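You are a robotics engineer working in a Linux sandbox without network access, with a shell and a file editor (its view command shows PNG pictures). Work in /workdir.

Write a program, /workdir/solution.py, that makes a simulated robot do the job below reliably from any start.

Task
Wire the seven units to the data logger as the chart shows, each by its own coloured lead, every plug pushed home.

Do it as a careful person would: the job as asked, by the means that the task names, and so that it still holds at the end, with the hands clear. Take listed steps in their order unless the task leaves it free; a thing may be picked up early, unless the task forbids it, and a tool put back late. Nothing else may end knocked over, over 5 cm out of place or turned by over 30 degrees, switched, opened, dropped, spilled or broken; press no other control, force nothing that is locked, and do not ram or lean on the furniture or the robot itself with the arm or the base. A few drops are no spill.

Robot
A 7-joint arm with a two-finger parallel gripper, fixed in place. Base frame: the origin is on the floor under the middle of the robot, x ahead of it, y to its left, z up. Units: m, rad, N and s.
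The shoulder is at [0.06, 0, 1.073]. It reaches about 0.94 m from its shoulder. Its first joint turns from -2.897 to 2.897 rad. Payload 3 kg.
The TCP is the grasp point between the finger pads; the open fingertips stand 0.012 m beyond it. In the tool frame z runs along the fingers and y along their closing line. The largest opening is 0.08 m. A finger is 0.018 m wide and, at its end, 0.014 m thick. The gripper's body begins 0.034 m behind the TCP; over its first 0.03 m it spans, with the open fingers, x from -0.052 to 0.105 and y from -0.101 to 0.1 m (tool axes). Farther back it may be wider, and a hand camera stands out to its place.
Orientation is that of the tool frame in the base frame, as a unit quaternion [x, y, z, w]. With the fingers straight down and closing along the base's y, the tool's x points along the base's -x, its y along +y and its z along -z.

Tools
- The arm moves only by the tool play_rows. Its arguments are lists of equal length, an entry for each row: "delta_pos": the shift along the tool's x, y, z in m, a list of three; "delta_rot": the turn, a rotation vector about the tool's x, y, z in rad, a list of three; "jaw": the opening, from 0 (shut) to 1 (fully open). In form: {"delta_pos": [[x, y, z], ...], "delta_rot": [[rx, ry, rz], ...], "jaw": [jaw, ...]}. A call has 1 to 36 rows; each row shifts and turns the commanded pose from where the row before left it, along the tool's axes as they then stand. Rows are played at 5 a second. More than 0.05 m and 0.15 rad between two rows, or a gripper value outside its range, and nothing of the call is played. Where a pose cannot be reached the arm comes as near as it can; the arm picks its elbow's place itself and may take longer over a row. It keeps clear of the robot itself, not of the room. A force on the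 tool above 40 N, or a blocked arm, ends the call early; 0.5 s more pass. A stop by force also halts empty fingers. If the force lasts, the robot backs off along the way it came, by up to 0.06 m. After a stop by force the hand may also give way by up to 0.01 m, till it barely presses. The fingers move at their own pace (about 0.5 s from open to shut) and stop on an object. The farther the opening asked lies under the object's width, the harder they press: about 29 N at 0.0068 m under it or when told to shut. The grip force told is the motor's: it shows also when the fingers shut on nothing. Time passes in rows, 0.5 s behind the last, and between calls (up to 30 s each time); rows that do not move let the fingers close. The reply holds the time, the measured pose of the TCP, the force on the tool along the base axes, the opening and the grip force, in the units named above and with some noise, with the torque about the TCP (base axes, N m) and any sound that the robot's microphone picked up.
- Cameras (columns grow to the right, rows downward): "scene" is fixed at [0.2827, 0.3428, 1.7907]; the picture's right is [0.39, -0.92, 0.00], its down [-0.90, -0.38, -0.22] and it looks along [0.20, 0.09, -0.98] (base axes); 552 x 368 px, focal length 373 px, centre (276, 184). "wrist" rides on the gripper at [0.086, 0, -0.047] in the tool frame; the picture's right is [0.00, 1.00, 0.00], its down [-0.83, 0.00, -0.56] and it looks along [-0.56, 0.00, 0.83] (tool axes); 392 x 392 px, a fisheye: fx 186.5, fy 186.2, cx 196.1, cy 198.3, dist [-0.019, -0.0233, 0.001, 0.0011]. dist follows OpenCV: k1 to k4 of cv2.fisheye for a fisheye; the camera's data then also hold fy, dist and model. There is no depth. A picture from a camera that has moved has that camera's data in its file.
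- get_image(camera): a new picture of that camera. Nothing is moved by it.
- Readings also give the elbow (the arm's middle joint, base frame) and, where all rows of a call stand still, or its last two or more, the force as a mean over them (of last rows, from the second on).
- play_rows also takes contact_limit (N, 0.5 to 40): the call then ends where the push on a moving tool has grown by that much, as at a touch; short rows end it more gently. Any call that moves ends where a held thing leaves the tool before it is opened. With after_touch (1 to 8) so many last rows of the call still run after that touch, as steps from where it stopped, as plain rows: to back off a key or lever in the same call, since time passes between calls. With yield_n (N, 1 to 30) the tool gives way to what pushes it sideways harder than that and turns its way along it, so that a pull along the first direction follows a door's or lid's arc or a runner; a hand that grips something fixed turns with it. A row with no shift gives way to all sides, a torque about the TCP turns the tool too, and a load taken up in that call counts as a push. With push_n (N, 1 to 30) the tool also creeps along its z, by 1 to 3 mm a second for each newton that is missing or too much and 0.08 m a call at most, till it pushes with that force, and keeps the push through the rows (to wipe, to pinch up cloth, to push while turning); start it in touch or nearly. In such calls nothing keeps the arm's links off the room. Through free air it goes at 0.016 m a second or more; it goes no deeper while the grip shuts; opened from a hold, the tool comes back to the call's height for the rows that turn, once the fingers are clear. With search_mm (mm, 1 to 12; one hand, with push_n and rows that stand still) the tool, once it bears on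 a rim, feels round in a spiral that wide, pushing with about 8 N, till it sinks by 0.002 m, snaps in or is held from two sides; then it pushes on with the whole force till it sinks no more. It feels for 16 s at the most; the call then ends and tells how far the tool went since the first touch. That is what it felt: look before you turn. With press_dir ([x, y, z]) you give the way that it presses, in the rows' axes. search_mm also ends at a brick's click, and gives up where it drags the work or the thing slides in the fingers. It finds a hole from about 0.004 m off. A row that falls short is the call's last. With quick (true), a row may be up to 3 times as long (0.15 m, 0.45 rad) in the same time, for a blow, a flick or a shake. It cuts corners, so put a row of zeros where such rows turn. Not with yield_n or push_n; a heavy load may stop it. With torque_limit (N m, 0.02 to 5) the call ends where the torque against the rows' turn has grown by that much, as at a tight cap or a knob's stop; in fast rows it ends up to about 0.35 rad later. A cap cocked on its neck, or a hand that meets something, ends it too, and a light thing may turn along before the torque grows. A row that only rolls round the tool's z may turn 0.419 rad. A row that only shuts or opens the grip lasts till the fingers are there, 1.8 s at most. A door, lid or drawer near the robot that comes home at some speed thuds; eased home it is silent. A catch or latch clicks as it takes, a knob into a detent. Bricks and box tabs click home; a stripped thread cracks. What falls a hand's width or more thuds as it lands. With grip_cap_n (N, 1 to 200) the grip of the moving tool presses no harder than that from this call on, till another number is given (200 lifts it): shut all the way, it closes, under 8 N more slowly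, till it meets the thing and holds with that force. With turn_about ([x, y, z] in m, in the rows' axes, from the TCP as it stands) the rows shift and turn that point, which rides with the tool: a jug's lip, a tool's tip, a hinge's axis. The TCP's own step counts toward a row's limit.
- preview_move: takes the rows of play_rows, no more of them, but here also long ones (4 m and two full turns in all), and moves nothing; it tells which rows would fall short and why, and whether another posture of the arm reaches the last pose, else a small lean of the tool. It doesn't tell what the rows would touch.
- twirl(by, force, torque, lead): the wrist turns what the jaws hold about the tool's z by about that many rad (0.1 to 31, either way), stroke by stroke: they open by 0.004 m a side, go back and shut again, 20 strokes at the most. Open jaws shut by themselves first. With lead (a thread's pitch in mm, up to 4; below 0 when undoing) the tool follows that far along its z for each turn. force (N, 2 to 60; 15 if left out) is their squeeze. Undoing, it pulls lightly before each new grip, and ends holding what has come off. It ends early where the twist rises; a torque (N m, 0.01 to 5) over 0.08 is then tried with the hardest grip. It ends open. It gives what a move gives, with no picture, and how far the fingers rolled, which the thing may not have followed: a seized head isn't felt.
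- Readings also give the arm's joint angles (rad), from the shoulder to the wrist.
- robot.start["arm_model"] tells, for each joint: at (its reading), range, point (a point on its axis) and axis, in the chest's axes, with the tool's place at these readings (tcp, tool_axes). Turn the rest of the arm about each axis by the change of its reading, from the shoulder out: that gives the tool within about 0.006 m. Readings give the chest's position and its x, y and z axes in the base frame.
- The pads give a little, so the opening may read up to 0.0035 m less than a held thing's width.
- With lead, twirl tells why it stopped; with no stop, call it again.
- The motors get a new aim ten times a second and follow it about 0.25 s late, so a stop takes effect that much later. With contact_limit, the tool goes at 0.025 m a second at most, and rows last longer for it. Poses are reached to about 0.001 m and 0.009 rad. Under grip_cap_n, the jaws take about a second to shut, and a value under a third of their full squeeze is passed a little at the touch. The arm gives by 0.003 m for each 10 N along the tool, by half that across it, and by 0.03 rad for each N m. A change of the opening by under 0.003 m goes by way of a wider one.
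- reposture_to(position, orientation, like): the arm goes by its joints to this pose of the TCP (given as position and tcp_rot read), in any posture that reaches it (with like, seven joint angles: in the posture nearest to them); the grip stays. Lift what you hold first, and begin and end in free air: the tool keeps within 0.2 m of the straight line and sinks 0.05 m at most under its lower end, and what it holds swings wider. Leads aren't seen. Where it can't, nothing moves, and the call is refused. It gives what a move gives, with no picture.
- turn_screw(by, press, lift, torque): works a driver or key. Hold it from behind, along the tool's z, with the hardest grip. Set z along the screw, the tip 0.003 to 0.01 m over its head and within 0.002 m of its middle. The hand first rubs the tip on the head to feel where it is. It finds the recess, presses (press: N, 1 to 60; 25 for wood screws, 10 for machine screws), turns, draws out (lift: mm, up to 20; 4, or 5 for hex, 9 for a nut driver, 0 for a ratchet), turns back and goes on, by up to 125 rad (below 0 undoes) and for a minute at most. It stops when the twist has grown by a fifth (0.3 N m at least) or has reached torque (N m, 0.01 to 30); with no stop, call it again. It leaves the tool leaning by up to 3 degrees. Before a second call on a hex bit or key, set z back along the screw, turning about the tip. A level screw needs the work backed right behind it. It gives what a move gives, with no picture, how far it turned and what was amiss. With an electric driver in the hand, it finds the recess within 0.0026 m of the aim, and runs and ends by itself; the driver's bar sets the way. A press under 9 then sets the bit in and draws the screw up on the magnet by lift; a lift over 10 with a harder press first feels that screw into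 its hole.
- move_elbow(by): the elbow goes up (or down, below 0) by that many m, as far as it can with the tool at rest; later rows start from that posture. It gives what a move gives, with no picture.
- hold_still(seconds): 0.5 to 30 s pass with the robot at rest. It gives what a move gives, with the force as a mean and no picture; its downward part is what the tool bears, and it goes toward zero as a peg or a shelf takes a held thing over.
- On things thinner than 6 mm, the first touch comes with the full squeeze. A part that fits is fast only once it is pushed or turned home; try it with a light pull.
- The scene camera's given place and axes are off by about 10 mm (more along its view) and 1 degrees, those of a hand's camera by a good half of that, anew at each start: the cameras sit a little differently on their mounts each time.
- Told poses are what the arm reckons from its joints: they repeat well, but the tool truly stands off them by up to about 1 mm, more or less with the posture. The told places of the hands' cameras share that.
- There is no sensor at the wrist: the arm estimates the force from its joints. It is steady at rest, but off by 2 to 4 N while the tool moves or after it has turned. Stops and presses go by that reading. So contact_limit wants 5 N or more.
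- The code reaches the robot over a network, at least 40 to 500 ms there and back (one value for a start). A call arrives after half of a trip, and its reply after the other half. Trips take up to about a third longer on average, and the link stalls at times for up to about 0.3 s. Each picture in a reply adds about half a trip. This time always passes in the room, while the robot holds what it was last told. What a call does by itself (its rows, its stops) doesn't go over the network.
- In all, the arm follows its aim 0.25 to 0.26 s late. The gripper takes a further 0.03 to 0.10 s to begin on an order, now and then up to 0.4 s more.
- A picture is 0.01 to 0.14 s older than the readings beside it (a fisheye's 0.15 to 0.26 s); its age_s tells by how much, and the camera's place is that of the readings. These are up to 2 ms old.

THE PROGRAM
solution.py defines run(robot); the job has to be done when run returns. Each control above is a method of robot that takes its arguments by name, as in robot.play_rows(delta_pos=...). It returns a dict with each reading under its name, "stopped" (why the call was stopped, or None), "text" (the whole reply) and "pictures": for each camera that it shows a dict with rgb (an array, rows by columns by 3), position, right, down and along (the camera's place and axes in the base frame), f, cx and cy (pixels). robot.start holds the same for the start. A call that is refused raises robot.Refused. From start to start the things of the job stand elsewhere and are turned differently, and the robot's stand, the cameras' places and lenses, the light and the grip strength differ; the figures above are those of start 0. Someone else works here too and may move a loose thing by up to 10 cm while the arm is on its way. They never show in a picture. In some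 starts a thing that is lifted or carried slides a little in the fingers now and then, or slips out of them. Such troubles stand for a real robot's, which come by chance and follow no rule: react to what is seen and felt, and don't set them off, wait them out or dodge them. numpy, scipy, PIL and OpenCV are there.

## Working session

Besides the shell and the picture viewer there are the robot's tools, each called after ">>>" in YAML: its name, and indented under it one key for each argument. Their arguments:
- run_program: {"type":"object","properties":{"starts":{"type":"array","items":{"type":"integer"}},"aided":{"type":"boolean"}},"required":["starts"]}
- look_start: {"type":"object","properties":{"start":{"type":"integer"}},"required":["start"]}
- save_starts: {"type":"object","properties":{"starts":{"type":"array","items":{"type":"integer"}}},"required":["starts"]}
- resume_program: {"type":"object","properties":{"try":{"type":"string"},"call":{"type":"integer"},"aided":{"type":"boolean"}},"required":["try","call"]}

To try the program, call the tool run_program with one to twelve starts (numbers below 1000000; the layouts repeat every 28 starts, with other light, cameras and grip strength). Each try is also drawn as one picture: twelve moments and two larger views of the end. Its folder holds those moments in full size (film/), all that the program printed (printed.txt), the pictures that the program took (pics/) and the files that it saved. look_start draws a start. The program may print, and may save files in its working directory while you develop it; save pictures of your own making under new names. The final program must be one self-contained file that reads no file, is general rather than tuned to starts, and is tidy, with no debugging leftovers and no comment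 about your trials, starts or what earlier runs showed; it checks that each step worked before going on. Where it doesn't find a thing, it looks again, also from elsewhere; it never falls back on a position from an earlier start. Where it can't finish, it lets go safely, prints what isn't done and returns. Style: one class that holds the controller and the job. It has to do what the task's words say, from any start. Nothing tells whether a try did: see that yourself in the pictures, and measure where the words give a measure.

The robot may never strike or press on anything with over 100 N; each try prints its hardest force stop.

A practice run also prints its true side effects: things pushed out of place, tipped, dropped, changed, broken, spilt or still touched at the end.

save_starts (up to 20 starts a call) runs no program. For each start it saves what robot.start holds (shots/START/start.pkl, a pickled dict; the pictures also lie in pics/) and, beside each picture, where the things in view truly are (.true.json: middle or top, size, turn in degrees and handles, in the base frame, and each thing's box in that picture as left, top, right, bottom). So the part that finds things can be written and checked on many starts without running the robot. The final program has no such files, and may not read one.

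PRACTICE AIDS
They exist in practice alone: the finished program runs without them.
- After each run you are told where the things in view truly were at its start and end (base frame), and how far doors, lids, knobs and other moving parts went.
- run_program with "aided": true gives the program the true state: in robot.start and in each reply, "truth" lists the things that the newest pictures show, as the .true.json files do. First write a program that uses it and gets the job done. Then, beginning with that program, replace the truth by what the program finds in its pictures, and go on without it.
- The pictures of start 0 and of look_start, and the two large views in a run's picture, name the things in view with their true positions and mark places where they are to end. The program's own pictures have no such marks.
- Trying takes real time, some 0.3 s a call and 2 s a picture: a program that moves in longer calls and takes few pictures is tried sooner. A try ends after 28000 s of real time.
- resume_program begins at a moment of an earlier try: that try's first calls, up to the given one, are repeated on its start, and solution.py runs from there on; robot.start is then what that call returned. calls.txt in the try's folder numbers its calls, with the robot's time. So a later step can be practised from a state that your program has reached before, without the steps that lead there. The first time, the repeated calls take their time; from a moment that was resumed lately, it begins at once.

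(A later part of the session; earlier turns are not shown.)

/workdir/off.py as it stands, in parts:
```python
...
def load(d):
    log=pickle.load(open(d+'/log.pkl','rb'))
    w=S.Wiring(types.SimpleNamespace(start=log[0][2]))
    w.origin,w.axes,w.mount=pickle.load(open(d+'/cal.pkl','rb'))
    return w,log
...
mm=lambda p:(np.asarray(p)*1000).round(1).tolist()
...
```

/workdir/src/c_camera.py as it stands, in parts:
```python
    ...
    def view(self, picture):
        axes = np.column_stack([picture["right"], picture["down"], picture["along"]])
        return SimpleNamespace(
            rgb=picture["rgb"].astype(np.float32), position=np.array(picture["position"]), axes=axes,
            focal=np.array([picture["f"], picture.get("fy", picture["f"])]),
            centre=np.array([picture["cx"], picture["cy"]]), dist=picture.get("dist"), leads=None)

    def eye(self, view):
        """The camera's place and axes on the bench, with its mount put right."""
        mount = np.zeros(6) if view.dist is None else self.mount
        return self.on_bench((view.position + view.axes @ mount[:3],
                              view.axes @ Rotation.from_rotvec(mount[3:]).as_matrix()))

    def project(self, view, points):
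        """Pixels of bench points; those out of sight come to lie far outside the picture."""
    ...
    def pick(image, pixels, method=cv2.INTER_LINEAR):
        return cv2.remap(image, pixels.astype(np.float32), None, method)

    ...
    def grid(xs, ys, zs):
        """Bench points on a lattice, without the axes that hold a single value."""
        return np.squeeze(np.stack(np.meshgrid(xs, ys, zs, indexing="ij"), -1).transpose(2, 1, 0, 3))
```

```bash
cd /workdir && cat src/f_plugs.py src/g_take.py
```

```text
    # ---------------------------------------------------------------- seeing leads and plugs

    def lead_masks(self, view):
        """For each lead, how surely each pixel of a hand's picture shows it."""
        if view.leads is None:
            ground = self.grid(np.arange(-0.44, 0.36, 0.004), np.arange(-0.3, -0.02, 0.004), 0.0)
            table = self.pick(view.rgb, self.project(view, ground)).reshape(-1, 3)
            rgb = view.rgb / np.median(table[table.sum(1) > 40], 0)
            hue, depth, light = cv2.split(cv2.cvtColor(rgb, cv2.COLOR_RGB2HSV))
            depth = depth * light / (light + 0.15)
            nearest = np.argmin([np.abs((hue - own + 180) % 360 - 180) for own in HUES.values()], 0)
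            view.leads = {}
            for i, colour in enumerate(HUES):
                own = depth * (nearest == i)
                full = np.maximum(cv2.dilate(own, np.ones((5, 5))), 0.36)
                view.leads[colour] = np.clip(2 * own / full - 0.5, 0, 1)
            pale = rgb.min(2)
            unshaded = cv2.blur(np.where(light < 0.3, 1, pale), (3, 3))
            unshaded = cv2.morphologyEx(unshaded, cv2.MORPH_CLOSE, np.ones((21, 21)))
            usual = np.maximum(cv2.morphologyEx(unshaded, cv2.MORPH_OPEN, np.ones((45, 45))),
                               cv2.medianBlur(np.uint8(np.clip(unshaded * 100, 1, 255)), 81) / np.float32(100))
            view.leads["white"] = np.clip((pale / usual - 1.07) / 0.14, 0, 1) * (depth < 0.2)
        return view.leads

    def foreign(self, view, colour):
        masks = self.lead_masks(view)
        return np.max([masks[other] for other in LEADS if other != colour], 0)

    @staticmethod
    def plug_parts(colour):
        """Corners of what surely shows a plug's colour (body, sleeve) and of what may; y points to the tip."""
        kind = LEADS[colour]
        half = np.array([kind.width, BODY, kind.height]) / 2
        body = np.array([signs * (half - BEVEL * (1 - edge))
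                         for signs in product((-1, 1), repeat=3) for edge in np.eye(3)])

        def cone(*rings):
            return np.array([[radius * np.cos(a), -BODY / 2 - back, radius * np.sin(a)]
                             for a in np.arange(8) * np.pi / 4 for radius, back in rings])

        lit = body[body[:, 2] > 0] if colour == "white" else body
        return lit, cone((0.002, 0), (0.001, 0.016)), body, cone((0.0045, 0), (0.0045, 0.02))

    def outside(self, view, points, pixels):
        """How far the pixels lie outside the outline of a convex part."""
        corners = self.project(view, points)
        corners = corners[cv2.convexHull(corners.astype(np.float32), returnPoints=False)[:, 0]]
        normals = (np.roll(corners, -1, 0) - corners)[:, ::-1] * [1, -1]
        normals /= np.linalg.norm(normals, axis=1, keepdims=True) + 1e-9
        return (pixels @ normals.T - (corners * normals).sum(1)).max(1)

    def patch(self, view, colour, centre):
        """The pixels round a place, how much they show of a lead and how little others hide it."""
        middle = self.project(view, centre)
        reach = 0.033 * view.focal[0] / np.linalg.norm(centre - self.eye(view)[0])
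        rows, columns = np.indices(view.rgb.shape[:2])
        near = np.hypot(columns - middle[0], rows - middle[1]) < reach
        hidden = cv2.dilate(self.foreign(view, colour), np.ones((2, 2)))
        return np.column_stack([columns[near], rows[near]]), self.lead_masks(view)[colour][near], 1 - hidden[near]

    def fit_plug(self, views, plug, spread, steps=20):
        """The plug, shifted and turned in its own axes within about the spread, that best fits the pictures."""
        parts, spread = self.plug_parts(plug.colour), np.array(spread)
        patches = [self.patch(view, plug.colour, plug.centre) for view in views]
        shown, clear = (np.concatenate([patch[i] for patch in patches]) for i in (1, 2))

        def posed(units):
            change = np.zeros(6)
            change[spread > 0] = units * spread[spread > 0]
            return plug.centre + plug.axes @ change[:3], plug.axes @ Rotation.from_rotvec(change[3:]).as_matrix()

        def distances(units):
            centre, axes = posed(units)
            return np.hstack([[self.outside(view, centre + part @ axes.T, pixels) for part in parts]
                              for view, (pixels, _, _) in zip(views, patches)])

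        def misses(units):
            cover = 0.5 - 0.5 * np.tanh(distances(units))
            return np.r_[(np.clip(shown, cover[:2].max(0), cover.max(0)) - shown) * clear, units]

        fit = least_squares(misses, np.zeros(np.count_nonzero(spread)), max_nfev=steps, ftol=1e-3)
        lit, sleeve, body, cable = distances(fit.x)
        fill, tail, spill = ((shown * clear)[area].sum() / (clear[area].sum() + 1) for area in (
            lit < -0.5, (sleeve < 0) & (body > 1), (body > 1) & (body < 4) & (cable > 0)))
        return Plug(plug.colour, *posed(fit.x), fill + 0.5 * tail - spill - 0.5)

    def lying_plugs(self, view, colour):
        """The plugs of one lead that lie on the table in a picture, the surest first."""
        eye, level = self.eye(view)[0], LEADS[colour].height / 2
        ground = self.grid(eye[0] + np.arange(-0.2, 0.2, 0.001), np.arange(-0.35, -0.004, 0.001), level)
        pixels = self.project(view, ground)
        disc = cv2.getStructuringElement(cv2.MORPH_ELLIPSE, (13, 13)).astype(np.float32)
        own, other = (cv2.filter2D(self.pick(mask, pixels), -1, disc / disc.sum())
                      for mask in (self.lead_masks(view)[colour], self.foreign(view, colour)))
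        thick = cv2.dilate(np.uint8((own > 0.4) & (own > 0.75 * (1 - other))), np.ones((5, 5)))
        count, labels = cv2.connectedComponents(thick)
        found = []
        for label in range(1, count):
            spots = ground[labels == label]
            if not 60 < len(spots) < 2500 or np.linalg.norm(pixels[labels == label] - view.centre, axis=1).max() > 170:
                continue
            along = np.linalg.svd(spots - spots.mean(0), full_matrices=False)[2][0]
            guesses = [Plug(colour, spots.mean(0), self.level(np.arctan2(-along[0], along[1]) + turn), 0)
                       for turn in np.arange(4) * np.pi / 2]
            rough = [self.fit_plug([view], guess, FLAT_ON_TABLE, steps=3) for guess in guesses]
            found.append(self.fit_plug([view], max(rough, key=lambda plug: plug.match), FLAT_ON_TABLE))
        found = [plug for plug in found if plug.match > 0.55 and plug.centre[1] < -0.008]
        return sorted(found, key=lambda plug: -plug.match)[:2]

    def look_down(self, x, y=-0.15):
        """A picture from straight over a place; notes where free plugs lie in it."""
        for tilt in (-0.25, 0, 0.2):
            axes = self.hand(0, tilt)
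            goal = np.array([x, min(y, -0.1), 0.2]) - axes @ CAMERA
            if self.reaches(goal, axes):
                break
        self.travel(goal, axes, jaw=0.08, rest=2)
        view = self.look()
        view.plugs = [plug for colour in LEADS if self.open_ends(colour) for plug in self.lying_plugs(view, colour)]
        self.lying = view.plugs + [
            old for old in self.lying if abs(old.centre[0] - x) > 0.13
            and all(np.linalg.norm(old.centre - plug.centre) > 0.02 for plug in view.plugs)]
        return view

    def seek(self, colour, side):
        """A picture from over a free plug of the lead, and that plug; of two, the one to the given side."""
        def outermost(plugs):
            return max((plug for plug in plugs if plug.colour == colour),
                       key=lambda plug: side * plug.centre[0], default=None)

        known = outermost(self.lying)
        start = self.place[0] if known is None else known.centre[0]
        places = sorted(STATIONS, key=lambda place: abs(place[0] - start))
        for place in places if known is None else [known.centre[:2]] + places:
            for _ in range(3):
                view = self.look_down(*place)
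                plug = outermost(view.plugs)
                if plug is None:
                    break
                if abs(plug.centre[0] - place[0]) < 0.035 and abs(plug.centre[1] - min(place[1], -0.1)) < 0.1:
                    return view, plug
                place = plug.centre[:2]
        raise self.Failed(f"no free {colour} plug was seen")

    # ---------------------------------------------------------------- taking a plug

    def clutter(self, view, plug):
        """A function that gives the areas (mm²) of other cables, own cable and plugs in a rectangle on the table."""
        cell, line = 0.001, np.arange(-0.2, 0.2, 0.001)
        ground = self.grid(plug.centre[0] + line, plug.centre[1] + line, 0.006)
        pixels = self.project(view, ground)

        def footprint(other, back, front, margin):
            local = (ground - other.centre)[..., :2] @ other.axes[:2, :2]
            return ((np.abs(local[..., 0]) < LEADS[other.colour].width / 2 + margin)
                    & (local[..., 1] > -back) & (local[..., 1] < front))

        others = [other for other in view.plugs if np.linalg.norm(other.centre - plug.centre) > 0.01]
        solid = ground[..., 1] > -0.001
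        for other in others:
            solid |= footprint(other, BODY / 2 + 0.003, BODY / 2 + LEADS[other.colour].tip, 0.001)
        for socket, colour in self.filled.items():
            solid |= footprint(self.seated(socket, colour), BODY / 2 + 0.022, BODY / 2, 0.003)
        masks = {colour: self.pick(mask, pixels) for colour, mask in self.lead_masks(view).items()}
        masks["white"] *= ~footprint(plug, -BODY / 2 + 0.002, BODY / 2 + 0.016, 0)
        own = masks.pop(plug.colour) * ~footprint(plug, BODY / 2 + SLEEVE, BODY / 2 + 0.005, 0.004)
        layers = np.dstack([np.max(list(masks.values()), 0) > 0.5, own > 0.5, solid]).astype(np.float32)

        def areas(centre, heading, across, along):
            spots = centre + self.grid(np.arange(*across, cell), np.arange(*along, cell), 0.0) @ self.level(heading).T
            return self.pick(layers, (spots - ground[0, 0])[..., :2] / cell).sum((0, 1))

        return areas

    @staticmethod
    def hand_fits(place, heading):
        """Whether the hand's body stays clear of the devices with the fingers down on the table."""
        return -place[1] > 0.004 + 0.022 * abs(np.cos(heading)) + 0.1 * abs(np.sin(heading))

    def plan_grip(self, plug, areas):
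        """The least hindered way to grip a plug by its sides, or None."""
        kind, heading, grips = LEADS[plug.colour], self.heading(plug.axes), []
        covered = areas(plug.centre, heading, (-kind.width / 2, kind.width / 2), (-BODY / 2, BODY / 2 + kind.tip))[0]
        for skew, back, play, shift in product((0, -0.15, 0.15, -0.3, 0.3, -0.45, 0.45), (0.0025, 0, 0.006),
                                               (0.005, 0.003), (0, -0.0015, 0.0015)):
            place = plug.centre + plug.axes @ [shift, -back, 0]
            if not self.hand_fits(place, heading + skew) or not -2.2 < heading + skew < 2.2:
                continue
            gap = (kind.width + 0.022 * abs(np.sin(skew))) / 2 + play
            fingers = sum(areas(place, heading + skew, across, (-0.009, 0.013))
                          for across in ((gap, gap + FINGER), (-gap - FINGER, -gap)))
            between = areas(place, heading + skew, (-gap, gap), (-0.009, 0.013))
            cables = fingers[0] + fingers[1] + between[0] + between[1]
            cost = (6 * skew ** 2 + 100 * abs(back - 0.0025) + 200 * abs(shift) + 0.3 * (play < 0.004)
                    + min(cables / 20, 1) + between[0] / 12 + covered / 12 + fingers[2] / 3)
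            grips.append(Grip(cost, place, heading + skew, 2 * gap, cables > 8))
        return min(grips, key=lambda grip: grip.cost, default=None)

    def lower(self, place):
        """Lower the open fingers gently; gives by how much something stopped them short."""
        self.move((place + 0.024 * UP, None, 0.02))
        if self.move((place, None, SLOW), contact_limit=7):
            return 0.0
        short = self.place[2] - place[2]
        self.move((np.r_[place[:2], self.place[2] + 0.001], None, SLOW))
        return short

    def take(self, view, plug, grip, tilt):
        """Grip a plug; gives its pose in the tool's axes."""
        kind = LEADS[plug.colour]
        self.travel(np.r_[grip.place[:2], 0.075], self.hand(grip.heading, tilt), jaw=0.06, rest=2)
        near = self.look()
        found = self.fit_plug([view, near], plug, [0.004, 0.004, 0.004, 0.1, 0, 0.1])
        if found.match < 0.5 or np.linalg.norm((found.centre - plug.centre)[:2]) > 0.008:
            raise self.Failed(f"the {plug.colour} plug no longer lies where it did")
        raised = max(found.centre[2] - kind.height / 2 - 0.001, 0)
        place = np.r_[(grip.place + found.centre - plug.centre)[:2], GRIP_Z + max(raised, 0.0035 * grip.shallow)]
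        self.move((place + 0.045 * UP, None, FAST), jaw=grip.opening)
        if self.lower(place) > (0.002 if grip.shallow else 0.0055):
            raise self.Hindered(f"something lies in the way of the fingers at the {plug.colour} plug")
        self.move(jaw=0, rest=1)
        if self.reply["width"] > kind.width + 0.001 and not grip.shallow:
            self.move(jaw=grip.opening, rest=1)
            self.move((place + 0.004 * UP, None, SLOW))
            self.move(jaw=0, rest=1)
        if not self.holds(kind):
            raise self.Hindered(f"the fingers did not close flat on the {plug.colour} plug")
        centre = (np.r_[found.centre[:2], kind.height / 2 + raised] - self.place) @ self.turn
        return Plug(plug.colour, centre * [1, 0, 1], self.turn.T @ self.level(grip.heading), 1)

    def holds(self, kind):
        return abs(self.reply["width"] - (kind.width - 0.0008)) < 0.0012

    def let_go(self):
        """Open a little and rise clear."""
        self.move(jaw=max(self.reply["width"] + 0.005, self.jaw * 0.08), rest=2)
        self.move((np.r_[self.place[:2], max(self.place[2], 0.09)], None, 0.025))

    def trace(self, view, plug):
        """Points and headings along the cable, from behind a plug on."""
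        own, other = self.lead_masks(view)[plug.colour], self.foreign(view, plug.colour)
        place, heading = plug.centre - plug.axes[:, 1] * (BODY / 2 + SLEEVE), self.heading(plug.axes)
        place[2], path = 0.004, []
        bends = np.linspace(-0.6, 0.6, 25)
        for _ in range(30):
            rays = place - np.array([np.outer(np.arange(2, 16) * 0.001, self.forward(heading + b)) for b in bends])
            pixels = self.project(view, rays)
            seen = (self.pick(cv2.blur(own, (3, 3)), pixels) + 0.3 * self.pick(other, pixels)).mean(1)
            best = np.argmax(seen - 0.2 * bends ** 2)
            if seen[best] < 0.2:
                break
            heading += bends[best]
            place = place - 0.004 * self.forward(heading)
            path.append((place, heading))
        return path

    def pull_out(self, view, plug, areas):
        """Draw a plug by its cable to a place where the fingers have room."""
        grips = []
        for (i, (place, heading)), skew in product(enumerate(self.trace(view, plug)), (0, -0.3, 0.3, -0.6, 0.6)):
            if not self.hand_fits(place, heading + skew) or not -2.2 < heading + skew < 2.2:
                continue
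            gap = 0.006 + 0.011 * abs(np.tan(skew))
            under = areas(place, heading + skew, (-gap - FINGER, gap + FINGER), (-0.01, 0.011))
            grips.append(Grip(0.05 * abs(i - 2) + 2 * skew ** 2 + under[0] / 10 + under[2] / 3,
                              place, heading + skew, 2 * gap, False))
        if not grips:
            raise self.Failed(f"the {plug.colour} cable offers no hold")
        grip = min(grips, key=lambda grip: grip.cost)
        length = np.linalg.norm(grip.place - plug.centre)

        def cost(spot):
            room = areas(spot, 0, (-0.03, 0.03), (-0.022, 0.028))
            far = max([np.hypot(spot[0] - socket.x, spot[1] - length) + length - 0.38
                       for socket, colour in self.filled.items() if colour == plug.colour] + [0])
            return (room[0] / 60 + room[1] / 200 + room[2] / 30 + 100 * far + 12 * np.linalg.norm(spot - plug.centre)
                    + 50 * max(spot[1] - plug.centre[1] + 0.03, 0))

        spots = self.grid(np.clip(plug.centre[0] + np.arange(-0.1, 0.105, 0.01), -0.5, 0.32),
                          np.arange(-0.2, -0.07, 0.01), 0.0).reshape(-1, 3)
        goal = np.r_[min(spots, key=cost)[:2] - [0, length], PINCH_Z]
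        self.travel(np.r_[grip.place[:2], 0.06], self.hand(grip.heading, 0.05), jaw=grip.opening)
        if self.lower(np.r_[grip.place[:2], PINCH_Z - 0.003]) > 0.009:
            raise self.Failed(f"something lies in the way of the fingers at the {plug.colour} cable")
        self.move(jaw=0, rest=1)
        if not 0.002 < self.reply["width"] < 0.009:
            raise self.Failed(f"the fingers did not get the {plug.colour} cable")
        back = self.place + 0.004 * UP - 0.035 * self.forward(self.heading(plug.axes))
        back[1] = min(back[1], self.place[1])
        self.move((self.place + 0.004 * UP, None, SLOW), (back, None, 0.015), (back + 0.015 * UP, None, 0.015),
                  (goal + 0.02 * UP, self.hand(0, 0.05), 0.02), (goal + 0.004 * UP, None, 0.01))
        self.let_go()
        self.lying = [plug._replace(centre=goal + length * AHEAD)] + [p for p in self.lying if p is not plug]
```

```bash
cd /workdir && cat src/h_insert.py src/j_job.py src/zdev.py src/x2.py; cat off.py seq.py tr.py
```

```text
    # ---------------------------------------------------------------- plugging in

    @staticmethod
    def seated(socket, colour):
        return Plug(colour, np.array([socket.x, -BODY / 2, SOCKET_Z]), np.eye(3), 1)

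    def stance(self, socket):
        """The hand's tilt, and the roll of a round plug, with which the arm reaches a socket."""
        stances = [(TILT, 0), (0.34, 0)] + [(0.34, roll) for roll in (-0.12, -0.22, -0.32) if socket.kind.round]
        for tilt, roll in stances:
            axes = Rotation.from_rotvec(roll * AHEAD).as_matrix() @ self.hand(0, tilt)
            if self.reaches([socket.x, -0.002, SOCKET_Z + 0.01], axes):
                break
        return tilt, roll

    @staticmethod
    def carrying(held, centre, roll):
        """The tool's pose that puts the held plug at a place, pointing at the faces."""
        axes = Rotation.from_rotvec(roll * AHEAD).as_matrix() @ held.axes.T
        return centre - axes @ held.centre, axes

    def in_hand(self, view, held):
        """The held plug's pose in the tool's axes, as a picture shows it."""
        place, turn = self.place, self.turn
        guess = Plug(held.colour, place + turn @ held.centre, turn @ held.axes, 0)
        found = self.fit_plug([view], guess, [0.001, 0.0005, 0.003, 0.1, 0, 0])
        return Plug(held.colour, (found.centre - place) @ turn, turn.T @ found.axes, found.match)

    def carry(self, held, socket, roll):
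        """Bring the held plug before a socket, low enough for the camera to see both."""
        here = self.place
        goal, axes = self.carrying(held, np.array([socket.x, -BODY / 2 - 0.035, SOCKET_Z - 0.009]), roll)
        self.move((np.r_[here[:2], 0.04], None, 0.015), (np.r_[here[0], min(here[1], -0.07), CARRY_Z], None, 0.025),
                  (np.r_[goal[0], -0.07, CARRY_Z], axes, 0.03), (np.r_[goal[:2], CARRY_Z], None, 0.02),
                  (goal, None, 0.012), rest=2)
        if self.reply["stopped"] or not self.holds(socket.kind):
            raise self.Failed(f"the {held.colour} plug slipped or caught on its way")

    def push(self, goal, limit):
        """Push toward a place; tells whether a catch was heard."""
        self.move((goal, None, 0.001), contact_limit=limit)
        return "snap" in self.reply["text"]

    def insert(self, held, socket, roll):
        """Put the held plug into the socket before it and push it home."""
        view = self.look()
        seen = self.in_hand(view, held)
        mouth = self.find_mouth(view, socket, (socket.x, SOCKET_Z), 0.003)
        self.note("in hand", view, held, seen, mouth, socket)
        if held.colour != "white" and socket.name != "BUMPER":
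            held = seen
        home, axes = self.carrying(held, self.seated(socket, held.colour).centre, roll)
        tip = socket.kind.tip
        self.move((home - (tip + 0.004) * AHEAD, axes, 0.008), rest=1)
        snapped = self.push(home + 0.003 * AHEAD, 10)
        self.note("entry", home, snapped)
        if self.measured_place()[1] < home[1] - tip + 0.0035:
            self.move((home - (tip + 0.001) * AHEAD, axes, 0.004))
            self.move(rest=2, push_n=15, search_mm=4, press_dir=(AHEAD @ self.turn).tolist())
            self.aim = self.measured()
            snapped = "snap" in self.reply["text"]
            self.note("search", home, snapped)
            if self.place[1] < home[1] - tip + 0.0035:
                raise self.Failed(f"the {held.colour} plug did not find the mouth of {socket.name}")
        if not snapped:
            self.move((self.place - 0.001 * AHEAD, None, 0.002))
            snapped = self.push(np.r_[self.place[0], home[1] + 0.008, self.place[2]], 24)
            self.note("press", home, snapped)
        self.move((self.place - 0.0005 * AHEAD, None, 0.002))
        self.let_go()
        self.filled[socket] = held.colour

    def put_down(self):
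        """Lay down whatever the fingers hold, back from the faces, and rise clear."""
        if self.jaw == 0 and self.reply["width"] > 0.002 and self.place[2] > 0.028:
            spot = np.r_[self.place[0], min(self.place[1], -0.1), self.place[2]]
            self.move((spot, self.hand(), 0.015))
            self.move((np.r_[spot[:2], GRIP_Z + 0.004], None, 0.006), contact_limit=8)
        self.let_go()

    # ---------------------------------------------------------------- the job

    def open_ends(self, colour):
        return [socket for socket in self.chart[colour] if socket not in self.filled]

    def plug_one(self, colour, force):
        """One attempt to put a free plug of the lead into one of its open sockets."""
        ends = sorted(self.open_ends(colour), key=lambda socket: socket.x)
        known = [plug.centre[0] for plug in self.lying if plug.colour == colour]
        socket = max(ends, key=lambda end: FAR_FIRST * abs(end.x - np.mean(known or [0])))
        view, plug = self.seek(colour, 1 if socket is ends[-1] else -1)
        areas = self.clutter(view, plug)
        grip = self.plan_grip(plug, areas)
        self.note("plan", view, plug, grip, socket)
        if grip is None or grip.cost > force:
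            return self.pull_out(view, plug, areas)
        tilt, roll = self.stance(socket)
        held = self.take(view, plug, grip, tilt)
        self.lying = [other for other in self.lying if other is not plug]
        self.carry(held, socket, roll)
        self.insert(held, socket, roll)
        self.note("after", socket, colour)

    def wire(self, colour):
        bear = 3
        for attempt in range(8):
            if not self.open_ends(colour):
                return
            try:
                self.plug_one(colour, bear)
                bear = 3 + attempt
            except self.Failed as why:
                print(why)
                self.put_down()
                bear = -1 if isinstance(why, self.Hindered) else 3 + attempt

    def work(self):
        self.find_devices()
        self.note("found")
        for place in STATIONS:
            self.look_down(*place)
        for colour in ORDER:
            self.wire(colour)


import pickle, time, traceback, copy
np.set_printoptions(suppress=True, linewidth=200)
mm=lambda p: (np.asarray(p)*1000).round(1).tolist()
class Rec:
    def __init__(s, robot):
        s.r = robot; s.start = robot.start; s.Refused = robot.Refused; s.log = [('start', {}, robot.start)]; s.notes=[]
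    def __getattr__(s, name):
        def call(**kw):
            r = getattr(s.r, name)(**kw); s.log.append((name, kw, r))
            if r.get('stopped') and name == 'play_rows' and 'contact_limit' not in kw: print(f'   [{len(s.log)-1}] t={r["time_s"]} stop:', r['stopped'][:80], r['wrist_force'])
            return r
        return call
    def save(s): pickle.dump(s.log, open('log.pkl', 'wb')); pickle.dump(s.notes, open('notes.pkl', 'wb'))
class Dev(Wiring):
    def look(s,camera='wrist'):
        v=super().look(camera); v.n=len(s.robot.log)-1; v.pose=(s.place,s.turn); return v
    def true(s,colour):
        out=[]
        for t in s.reply.get('truth',[]):
            if t['name']==colour+' plug':
                y=np.radians(t['yaw']+90);h=np.array([np.cos(y),np.sin(y),0])@s.axes
                out.append((mm((np.array(t['centre'])-s.origin)@s.axes),round(np.degrees(np.arctan2(-h[0],h[1]))),t.get('tilt')))
        return out
    def pull_out(s,view,plug,areas):
        print(f'   PULL [{len(s.robot.log)}]',plug.colour); return super().pull_out(view,plug,areas)
    def note(s,what,*a):
        n=len(s.robot.log)-1; F=(np.array(s.reply['wrist_force'])@s.axes).round(1).tolist()
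        plain=lambda x: x.n if isinstance(x,SimpleNamespace) else tuple(plain(y) for y in x) if isinstance(x,tuple) else x
        s.robot.notes.append((what,n,[plain(x) for x in a],(s.place,s.turn),[(k.name,c) for k,c in s.filled.items()]))
        if what=='found':
            pickle.dump((s.origin,s.axes,s.mount),open('cal.pkl','wb')); print('frame',s.origin.round(4),'mount',mm(s.mount))
        if what=='plan':
            v,p,g,k=a; print(f'[{n}] t={s.reply["time_s"]:.0f} {p.colour}->{k.name} at',mm(p.centre[:2]),round(np.degrees(s.heading(p.axes))),'m%.2f'%p.match,'grip',None if g is None else (round(float(g.cost),1),round(np.degrees(g.heading)),bool(g.shallow)))
        if what=='in hand':
            v,h,q,m,k=a; print('     hand',mm((q.centre-h.centre)@h.axes),'pitch %.1f'%np.degrees(Rotation.from_matrix(h.axes.T@q.axes).as_rotvec()[0]),'m%.2f'%q.match,'mouth',None if m is None else mm(m-[k.x,0,SOCKET_Z]),'w',s.reply['width'])
        if what in('entry','search','press'):
            print('    ',what,mm(s.measured_place()-a[0]),'snap' if a[1] else '',F)
def run(robot):
    rec=Rec(robot); w=Dev(rec)
    try:
        w.work()
        for x in (-0.33,-0.05,0.22): w.look_down(x,-0.1)
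        print('filled',len(w.filled))
    except Exception: traceback.print_exc(file=__import__('sys').stdout)
    finally: rec.save()
from geo import *
import solution as S, types, sys, time
def load(d):
    log=pickle.load(open(d+'/log.pkl','rb'))
    w=S.Wiring(types.SimpleNamespace(start=log[0][2]))
    w.origin,w.axes,w.mount=pickle.load(open(d+'/cal.pkl','rb'))
    return w,log
def hdg(axes): return np.degrees(np.arctan2(-axes[0,1],axes[1,1]))
def draw(w,v,plugs,sc=3,img=None):
    im=cv2.resize(np.clip(v.rgb[...,::-1] if img is None else img,0,255).astype(np.uint8),None,fx=sc,fy=sc,interpolation=cv2.INTER_CUBIC)
    for p in plugs:
        for part in w.plug_parts(p.colour)[1:3]:
            c=(w.project(v,p.centre+part@p.axes.T)+0.5)*sc-0.5
            cv2.polylines(im,[(cv2.convexHull(c.astype(np.float32))*16).astype(np.int32)],True,(255,255,0),1,cv2.LINE_AA,4)
    return im
COL={'red':(0,0,255),'green':(0,200,0),'yellow':(0,255,255),'blue':(255,80,0),'white':(255,255,255),'purple':(200,0,160),'orange':(0,128,255)}
def maskimg(w,v): return sum(m[...,None]*np.array(COL[c],np.float32) for c,m in w.lead_masks(v).items())
mm=lambda p:(np.asarray(p)*1000).round(1).tolist()
def notes(d): return pickle.load(open(d+'/notes.pkl','rb'))
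def P(t): return S.Plug(*t)
def truth(w,r,colour,near):
    best=None
    for t in r.get('truth',[]):
        if t['name']==colour+' plug':
            c=(np.array(t['centre'])-w.origin)@w.axes
            if np.linalg.norm(c-near)<0.02: best=(c,t)
    return best
from off import *
d=sys.argv[1]; a,b=int(sys.argv[2]),int(sys.argv[3]); mode=sys.argv[4] if len(sys.argv)>4 else 'top'
w,log=load(d)
ims=[]
for n,(name,kw,r) in enumerate(log):
    if name!='get_image' or not a<=n<=b or 'wrist' not in r['pictures']: continue
    v=w.view(r['pictures']['wrist']); e=w.eye(v)[0]
    if mode=='top':
        if e[2]<0.17: continue
        g=w.grid(e[0]+np.arange(-0.26,0.26,0.001),np.arange(0.04,-0.33,-0.001),0.005)
        im=w.pick(v.rgb,w.project(v,g))[...,::-1].clip(0,255).astype(np.uint8).copy()
    else: im=cv2.resize(v.rgb[::-1,::-1,::-1][70:].clip(0,255).astype(np.uint8),None,fx=1.3,fy=1.3).copy()
    cv2.putText(im,f'{n} x={e[0]*1000:.0f}',(5,im.shape[0]-8),0,0.6,(0,255,255),2); ims.append(im)
C=4
while len(ims)%C: ims.append(ims[0]*0)
cv2.imwrite('v/a.png',np.vstack([np.hstack(ims[i:i+C]) for i in range(0,len(ims),C)][:5]))
print(len(ims))
from off import *
d=sys.argv[1]; a,b=int(sys.argv[2]),int(sys.argv[3]); cols=sys.argv[4:]
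w,log=load(d)
mm=lambda p:(np.asarray(p)*1000).round().astype(int).tolist()
for n,(name,kw,r) in enumerate(log):
    if not a<=n<=b or name=='preview_move': continue
    out=[]
    for t in r.get('truth',[]):
        if t['name'].endswith('plug') and t['name'].split()[0] in cols:
            y=np.radians(t['yaw']+90);h=np.array([np.cos(y),np.sin(y),0])@w.axes
            out.append((t['name'][0],mm((np.array(t['centre'])-w.origin)@w.axes),round(np.degrees(np.arctan2(-h[0],h[1]))),t.get('tilt')))
    s=''
    if 'position' in r: s=f"{mm((np.array(r['position'])-w.origin)@w.axes)} F{(np.array(r['wrist_force'])@w.axes).round().astype(int).tolist()} w{r['width']*1000:.1f}"
    print(n,name[:4],s,(r.get('stopped') or '')[:45],[l for l in r['text'].split('\n') if l.startswith('heard')] or '',out)
```

View /workdir/start0/pics/000_scene.png

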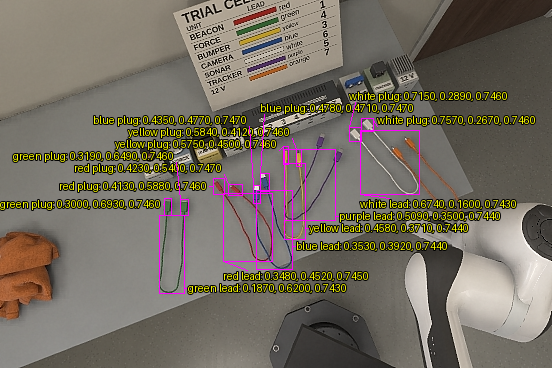

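```bash
cd /workdir && ls runs shots v | head -100; cat runs/009_start0/printed.txt | head -150; cat geo.py mont.py
```

```text
runs:
003_start0
004_start0
005_start0
006_start0
007_start0
008_start1
008_start10
008_start14
008_start17
009_start0
009_start17
010_start17

shots:
0
1
10
11
12
13
14
15
16
17
18
19
2
20
21
22
23
24
25
26
27
3
4
5
6
7
8
9

v:
a.png
b.png
frame [0.6564 0.4471 0.7414] mount [2.4, -5.3, 8.5, -8.7, 5.3, 3.1]
[28] t=39 orange->port 7 at [243.4, -164.1] 17 m0.93 grip (1.7, 17, True)
     hand [-0.1, -0.2, -0.7] pitch 6.7 m0.86 mouth [-0.2, 0.0, 0.1] w 0.0119
     entry [0.0, -4.5, 1.6]  [-1.0, -1.3, 1.8]
     press [0.2, -0.1, 1.5] snap [-1.8, -5.0, 4.9]
[48] t=68 orange->12 V at [291.7, -149.9] -5 m0.97 grip (0.0, -5, False)
     hand [-0.8, -0.4, 0.3] pitch 11.2 m0.81 mouth [-0.1, 0.0, 0.2] w 0.0121
     entry [-2.5, -10.9, 0.5]  [-1.6, 0.2, -0.9]
     search [-1.6, -12.0, 0.5]  [-0.9, 1.3, 1.1]
the orange plug did not find the mouth of 12 V
[78] t=118 orange->12 V at [338.0, -93.3] -34 m0.97 grip (0.0, -34, False)
     hand [-1.1, -0.3, -1.0] pitch 8.0 m0.76 mouth [-0.3, 0.0, -0.1] w 0.0122
     entry [-1.0, -8.9, 2.6]  [0.2, 0.4, 3.3]
     search [-1.1, -4.4, 2.6]  [3.2, -5.4, 3.9]
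     press [-1.2, -4.3, 2.7]  [3.5, -7.1, 1.4]
[101] t=159 white->SONAR at [153.6, -17.0] 38 m0.73 grip None
   PULL [102] white
[113] t=176 white->SONAR at [252.6, -80.4] 1 m0.98 grip (0.0, 1, False)
     hand [-0.6, -0.6, -3.1] pitch 17.1 m0.94 mouth [-0.3, 0.0, 0.0] w 0.0171
     entry [0.2, -4.1, 0.4]  [-0.1, 1.1, -0.7]
     press [0.4, 0.0, 0.2] snap [1.1, -1.1, 2.9]
[132] t=205 white->port 6 at [155.3, -47.5] -8 m0.98 grip (6.2, -16, False)
   PULL [133] white
[143] t=220 white->port 6 at [211.9, -61.4] -12 m0.84 grip (1.5, -4, True)
     hand [-1.0, -0.5, -2.6] pitch 19.8 m0.95 mouth [-0.3, 0.0, -0.1] w 0.017
     entry [-0.1, -3.3, -0.9]  [1.6, -0.5, -0.1]
     press [0.3, 1.1, -0.8] snap [-1.7, -21.1, 0.7]
[162] t=249 purple->TRACKER at [79.1, -114.4] -47 m0.98 grip (1.0, -47, True)
     hand [-0.9, 0.6, -0.4] pitch 1.1 m0.92 mouth [-0.3, 0.0, -0.0] w 0.0151
     entry [-0.7, -5.1, 0.1]  [0.2, -2.6, -0.5]
     press [-0.5, 0.2, -0.0] snap [0.9, -2.3, 0.3]
[181] t=278 purple->port 5 at [49.4, -40.0] -43 m0.96 grip None
   PULL [182] purple
[191] t=295 purple->port 5 at [78.8, -133.2] 16 m0.98 grip (1.6, 16, True)
     hand [-0.3, 0.2, -0.4] pitch 3.2 m0.91 mouth [-0.3, 0.0, 0.1] w 0.0152
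     entry [0.1, -2.6, 0.6]  [0.4, 1.3, -0.1]
     press [0.1, 2.1, 0.3] snap [-0.1, -2.3, 4.2]
[210] t=324 yellow->BUMPER at [141.1, -212.0] -113 m0.69 grip (22.1, -122, True)
   PULL [211] yellow
something lies in the way of the fingers at the yellow cable
[219] t=340 yellow->BUMPER at [141.4, -212.1] -113 m0.75 grip (23.6, -121, True)
   PULL [220] yellow
something lies in the way of the fingers at the yellow cable
[228] t=355 yellow->BUMPER at [141.2, -212.4] -113 m0.72 grip (20.7, -113, True)
   PULL [229] yellow
something lies in the way of the fingers at the yellow cable
[237] t=369 yellow->BUMPER at [141.2, -212.1] -113 m0.74 grip (21.6, -113, True)
   PULL [238] yellow
something lies in the way of the fingers at the yellow cable
[246] t=384 yellow->BUMPER at [141.1, -212.3] -113 m0.71 grip (20.9, -113, True)
   PULL [247] yellow
something lies in the way of the fingers at the yellow cable
[255] t=400 yellow->BUMPER at [141.5, -212.4] -113 m0.73 grip (21.9, -113, True)
   PULL [256] yellow
something lies in the way of the fingers at the yellow cable
[264] t=415 yellow->BUMPER at [141.1, -212.4] -112 m0.72 grip (19.7, -112, True)
   PULL [265] yellow
something lies in the way of the fingers at the yellow cable
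[273] t=430 yellow->BUMPER at [141.6, -212.3] -113 m0.72 grip (21.7, -113, True)
   PULL [274] yellow
something lies in the way of the fingers at the yellow cable
[282] t=445 blue->port 3 at [-143.4, -110.1] -4 m0.98 grip (0.8, -21, False)
     hand [-0.8, 0.1, -0.6] pitch 3.2 m0.90 mouth [-0.2, 0.0, 0.2] w 0.0152
     entry [0.0, -11.4, 1.4]  [-0.6, 0.4, 2.3]
   [295] t=469.0 stop: stopped in row 2: it sank and bears again, or is held from two sides; the comman [2.0, -1.0, 0.4]
     search [-0.9, -0.7, 1.2] snap [2.1, 0.7, 0.4]
[301] t=474 blue->CAMERA at [-186.6, -121.3] 3 m0.97 grip (1.5, 3, True)
     hand [-0.1, 0.1, 0.4] pitch 5.8 m0.93 mouth [-0.4, 0.0, 0.0] w 0.0152
     entry [0.4, -3.9, -0.1]  [-2.5, 0.5, 2.2]
     press [-0.1, 0.8, -0.0] snap [-0.2, -3.5, -0.2]
[320] t=502 red->port 2 at [-249.9, -39.7] 33 m0.96 grip (5.5, 7, False)
   PULL [321] red
no free red plug was seen
no free red plug was seen
no free red plug was seen
no free red plug was seen
no free red plug was seen
no free red plug was seen
no free red plug was seen
[412] t=607 green->port 1 at [-380.8, -95.0] -23 m0.98 grip (0.0, -23, False)
     hand [0.2, -0.2, 0.3] pitch 1.2 m0.92 mouth [-1.0, 0.0, -0.2] w 0.0171
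     entry [0.4, -3.8, 0.7]  [1.8, -0.1, -1.2]
     press [0.3, 1.1, 0.6] snap [-0.5, -3.6, 1.9]
[432] t=637 green->FORCE at [-419.6, -73.6] 52 m0.97 grip (1.2, 26, False)
     hand [-0.8, -0.2, -0.0] pitch 8.2 m0.93 mouth [-0.6, 0.0, 0.1] w 0.0171
     entry [-0.2, -7.6, 1.5]  [0.5, -0.5, 0.9]
   [445] t=658.6 stop: stopped in row 2: it sank and bears again, or is held from two sides; the comman [-2.8, -2.2, -2.0]
     search [-0.6, 1.0, 1.6] snap [-0.4, -3.5, -2.0]
filled 10
import numpy as np, cv2, pickle, json
def ray(c,u,v):
    x=(np.asarray(u,float)-c['cx'])/c['f']; y=(np.asarray(v,float)-c['cy'])/c.get('fy',c['f'])
    if c.get('model')=='fisheye':
        rd=np.hypot(x,y); th=rd.copy(); k=c['dist']
        for _ in range(10):
            t2=th*th; th=th-(th*(1+t2*(k[0]+t2*(k[1]+t2*(k[2]+t2*k[3]))))-rd)/(1+t2*(3*k[0]+t2*(5*k[1]+t2*(7*k[2]+9*t2*k[3]))))
        s=np.sin(th)/np.maximum(rd,1e-9); d=np.stack([x*s,y*s,np.cos(th)],-1)
    else: d=np.stack([x,y,np.ones_like(x)],-1)
    return d@np.array([c['right'],c['down'],c['along']])
def hit(c,u,v,z):
    d=ray(c,u,v); p=np.array(c['position']); return p+d*((z-p[2])/d[...,2])[...,None]
def proj(c,P):
    q=(np.asarray(P,float)-np.array(c['position']))@np.array([c['right'],c['down'],c['along']]).T
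    if c.get('model')=='fisheye':
        r=np.hypot(q[...,0],q[...,1]); th=np.arctan2(r,q[...,2]); k=c['dist'];t2=th*th
        s=th*(1+t2*(k[0]+t2*(k[1]+t2*(k[2]+t2*k[3]))))/np.maximum(r,1e-9)
    else: s=1/q[...,2]
    return np.stack([c['cx']+c['f']*q[...,0]*s,c['cy']+c.get('fy',c['f'])*q[...,1]*s],-1)
from scipy.spatial.transform import Rotation as Rot
np.set_printoptions(suppress=True,linewidth=200)
def corr(c,x):
    c=dict(c);R=np.array([c['right'],c['down'],c['along']]).T
    c['position']=c['position']+R@x[:3];R=R@Rot.from_rotvec(x[3:6]).as_matrix()
    c['right'],c['down'],c['along']=R.T
    return c
up=np.array([0,0,1.])
import sys,cv2,numpy as np
out=sys.argv[1]; cols=int(sys.argv[2]); sc=float(sys.argv[3])
ims=[cv2.imread(f) for f in sys.argv[4:]]
ims=[cv2.resize(i,None,fx=sc,fy=sc,interpolation=cv2.INTER_CUBIC) for i in ims]
h=max(i.shape[0] for i in ims);w=max(i.shape[1] for i in ims)
rows=(len(ims)+cols-1)//cols
M=np.zeros((rows*h,cols*w,3),np.uint8)
for k,i in enumerate(ims): M[k//cols*h:k//cols*h+i.shape[0],k%cols*w:k%cols*w+i.shape[1]]=i
cv2.imwrite(out,M)
```

```bash
cd /workdir && cat t11.py | head -30; cat > t14.py <<'E'
from off import *
rows=[]
for s in (17,10,1,14):
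    w,log=load(f'runs/008_start{s}')
    vs=[w.view(r['pictures']['wrist']) for n,kw,r in log if n=='get_image' and 'wrist' in r['pictures']]
    vs=[v for v in vs if 0.17<w.eye(v)[0][2]<0.22 and w.eye(v)[1][2,2]<-0.9]
    print([mm(w.eye(v)[0]) for v in vs])
    g=w.grid(np.arange(-0.5,0.4,0.0006),np.arange(0.0,-0.33,-0.0006),0.004)
    d=np.array([np.hypot(g[...,0]-w.eye(v)[0][0],g[...,1]-w.eye(v)[0][1]) for v in vs]).argmin(0)
    im=sum(w.pick(v.rgb,w.project(v,g),cv2.INTER_CUBIC)*(d==i)[...,None] for i,v in enumerate(vs))
    rows.append(im[...,::-1].clip(0,255).astype(np.uint8))
cv2.imwrite('v/a.png',np.vstack(rows[:2]));cv2.imwrite('v/b.png',np.vstack(rows[2:]))
E
python t14.py
```

```text
from off import *
ims=[]
for s in (17,10,1,14):
    w,log=load(f'runs/008_start{s}')
    pics=[r['pictures']['wrist'] for n,k,r in log if n=='get_image'][-4:-1]
    for p in pics:
        v=w.view(p); t=time.time(); pl=[q for c in S.LEADS for q in w.lying_plugs(v,c)]
        print(s,'%.1fs'%(time.time()-t),[(q.colour[:3],*(q.centre[:2]*1000).round().astype(int).tolist(),round(hdg(q.axes)),round(float(q.match),2)) for q in pl])
        ims.append(draw(w,v,pl,2,maskimg(w,v))[:560])
cv2.imwrite('v/a.png',np.vstack([np.hstack(ims[i:i+3]) for i in (0,3,6,9)]))
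[[-328.4, -151.6, 212.3], [-48.5, -152.2, 212.6], [222.0, -151.9, 212.3]]
[[-337.9, -152.3, 218.5], [-57.5, -152.2, 218.4], [212.2, -151.9, 218.3]]
[]Traceback (most recent call last):
  File "/workdir/t14.py", line 9, in <module>
    d=np.array([np.hypot(g[...,0]-w.eye(v)[0][0],g[...,1]-w.eye(v)[0][1]) for v in vs]).argmin(0)
ValueError: attempt to get argmin of an empty sequence
```

```bash
cd /workdir && sed -i 's/    vs=\[v for v in vs if.*/    vs=vs[-4:-1]/' t14.py && python t14.py
```

```text
[[-328.4, -151.6, 212.3], [-48.5, -152.2, 212.6], [222.0, -151.9, 212.3]]
[[-337.9, -152.3, 218.5], [-57.5, -152.2, 218.4], [212.2, -151.9, 218.3]]
[[-336.7, -152.7, 231.3], [-56.7, -152.6, 231.7], [213.7, -152.0, 232.5]]
[[-331.6, -154.2, 225.2], [-51.6, -153.5, 225.7], [218.6, -153.2, 225.9]]
```

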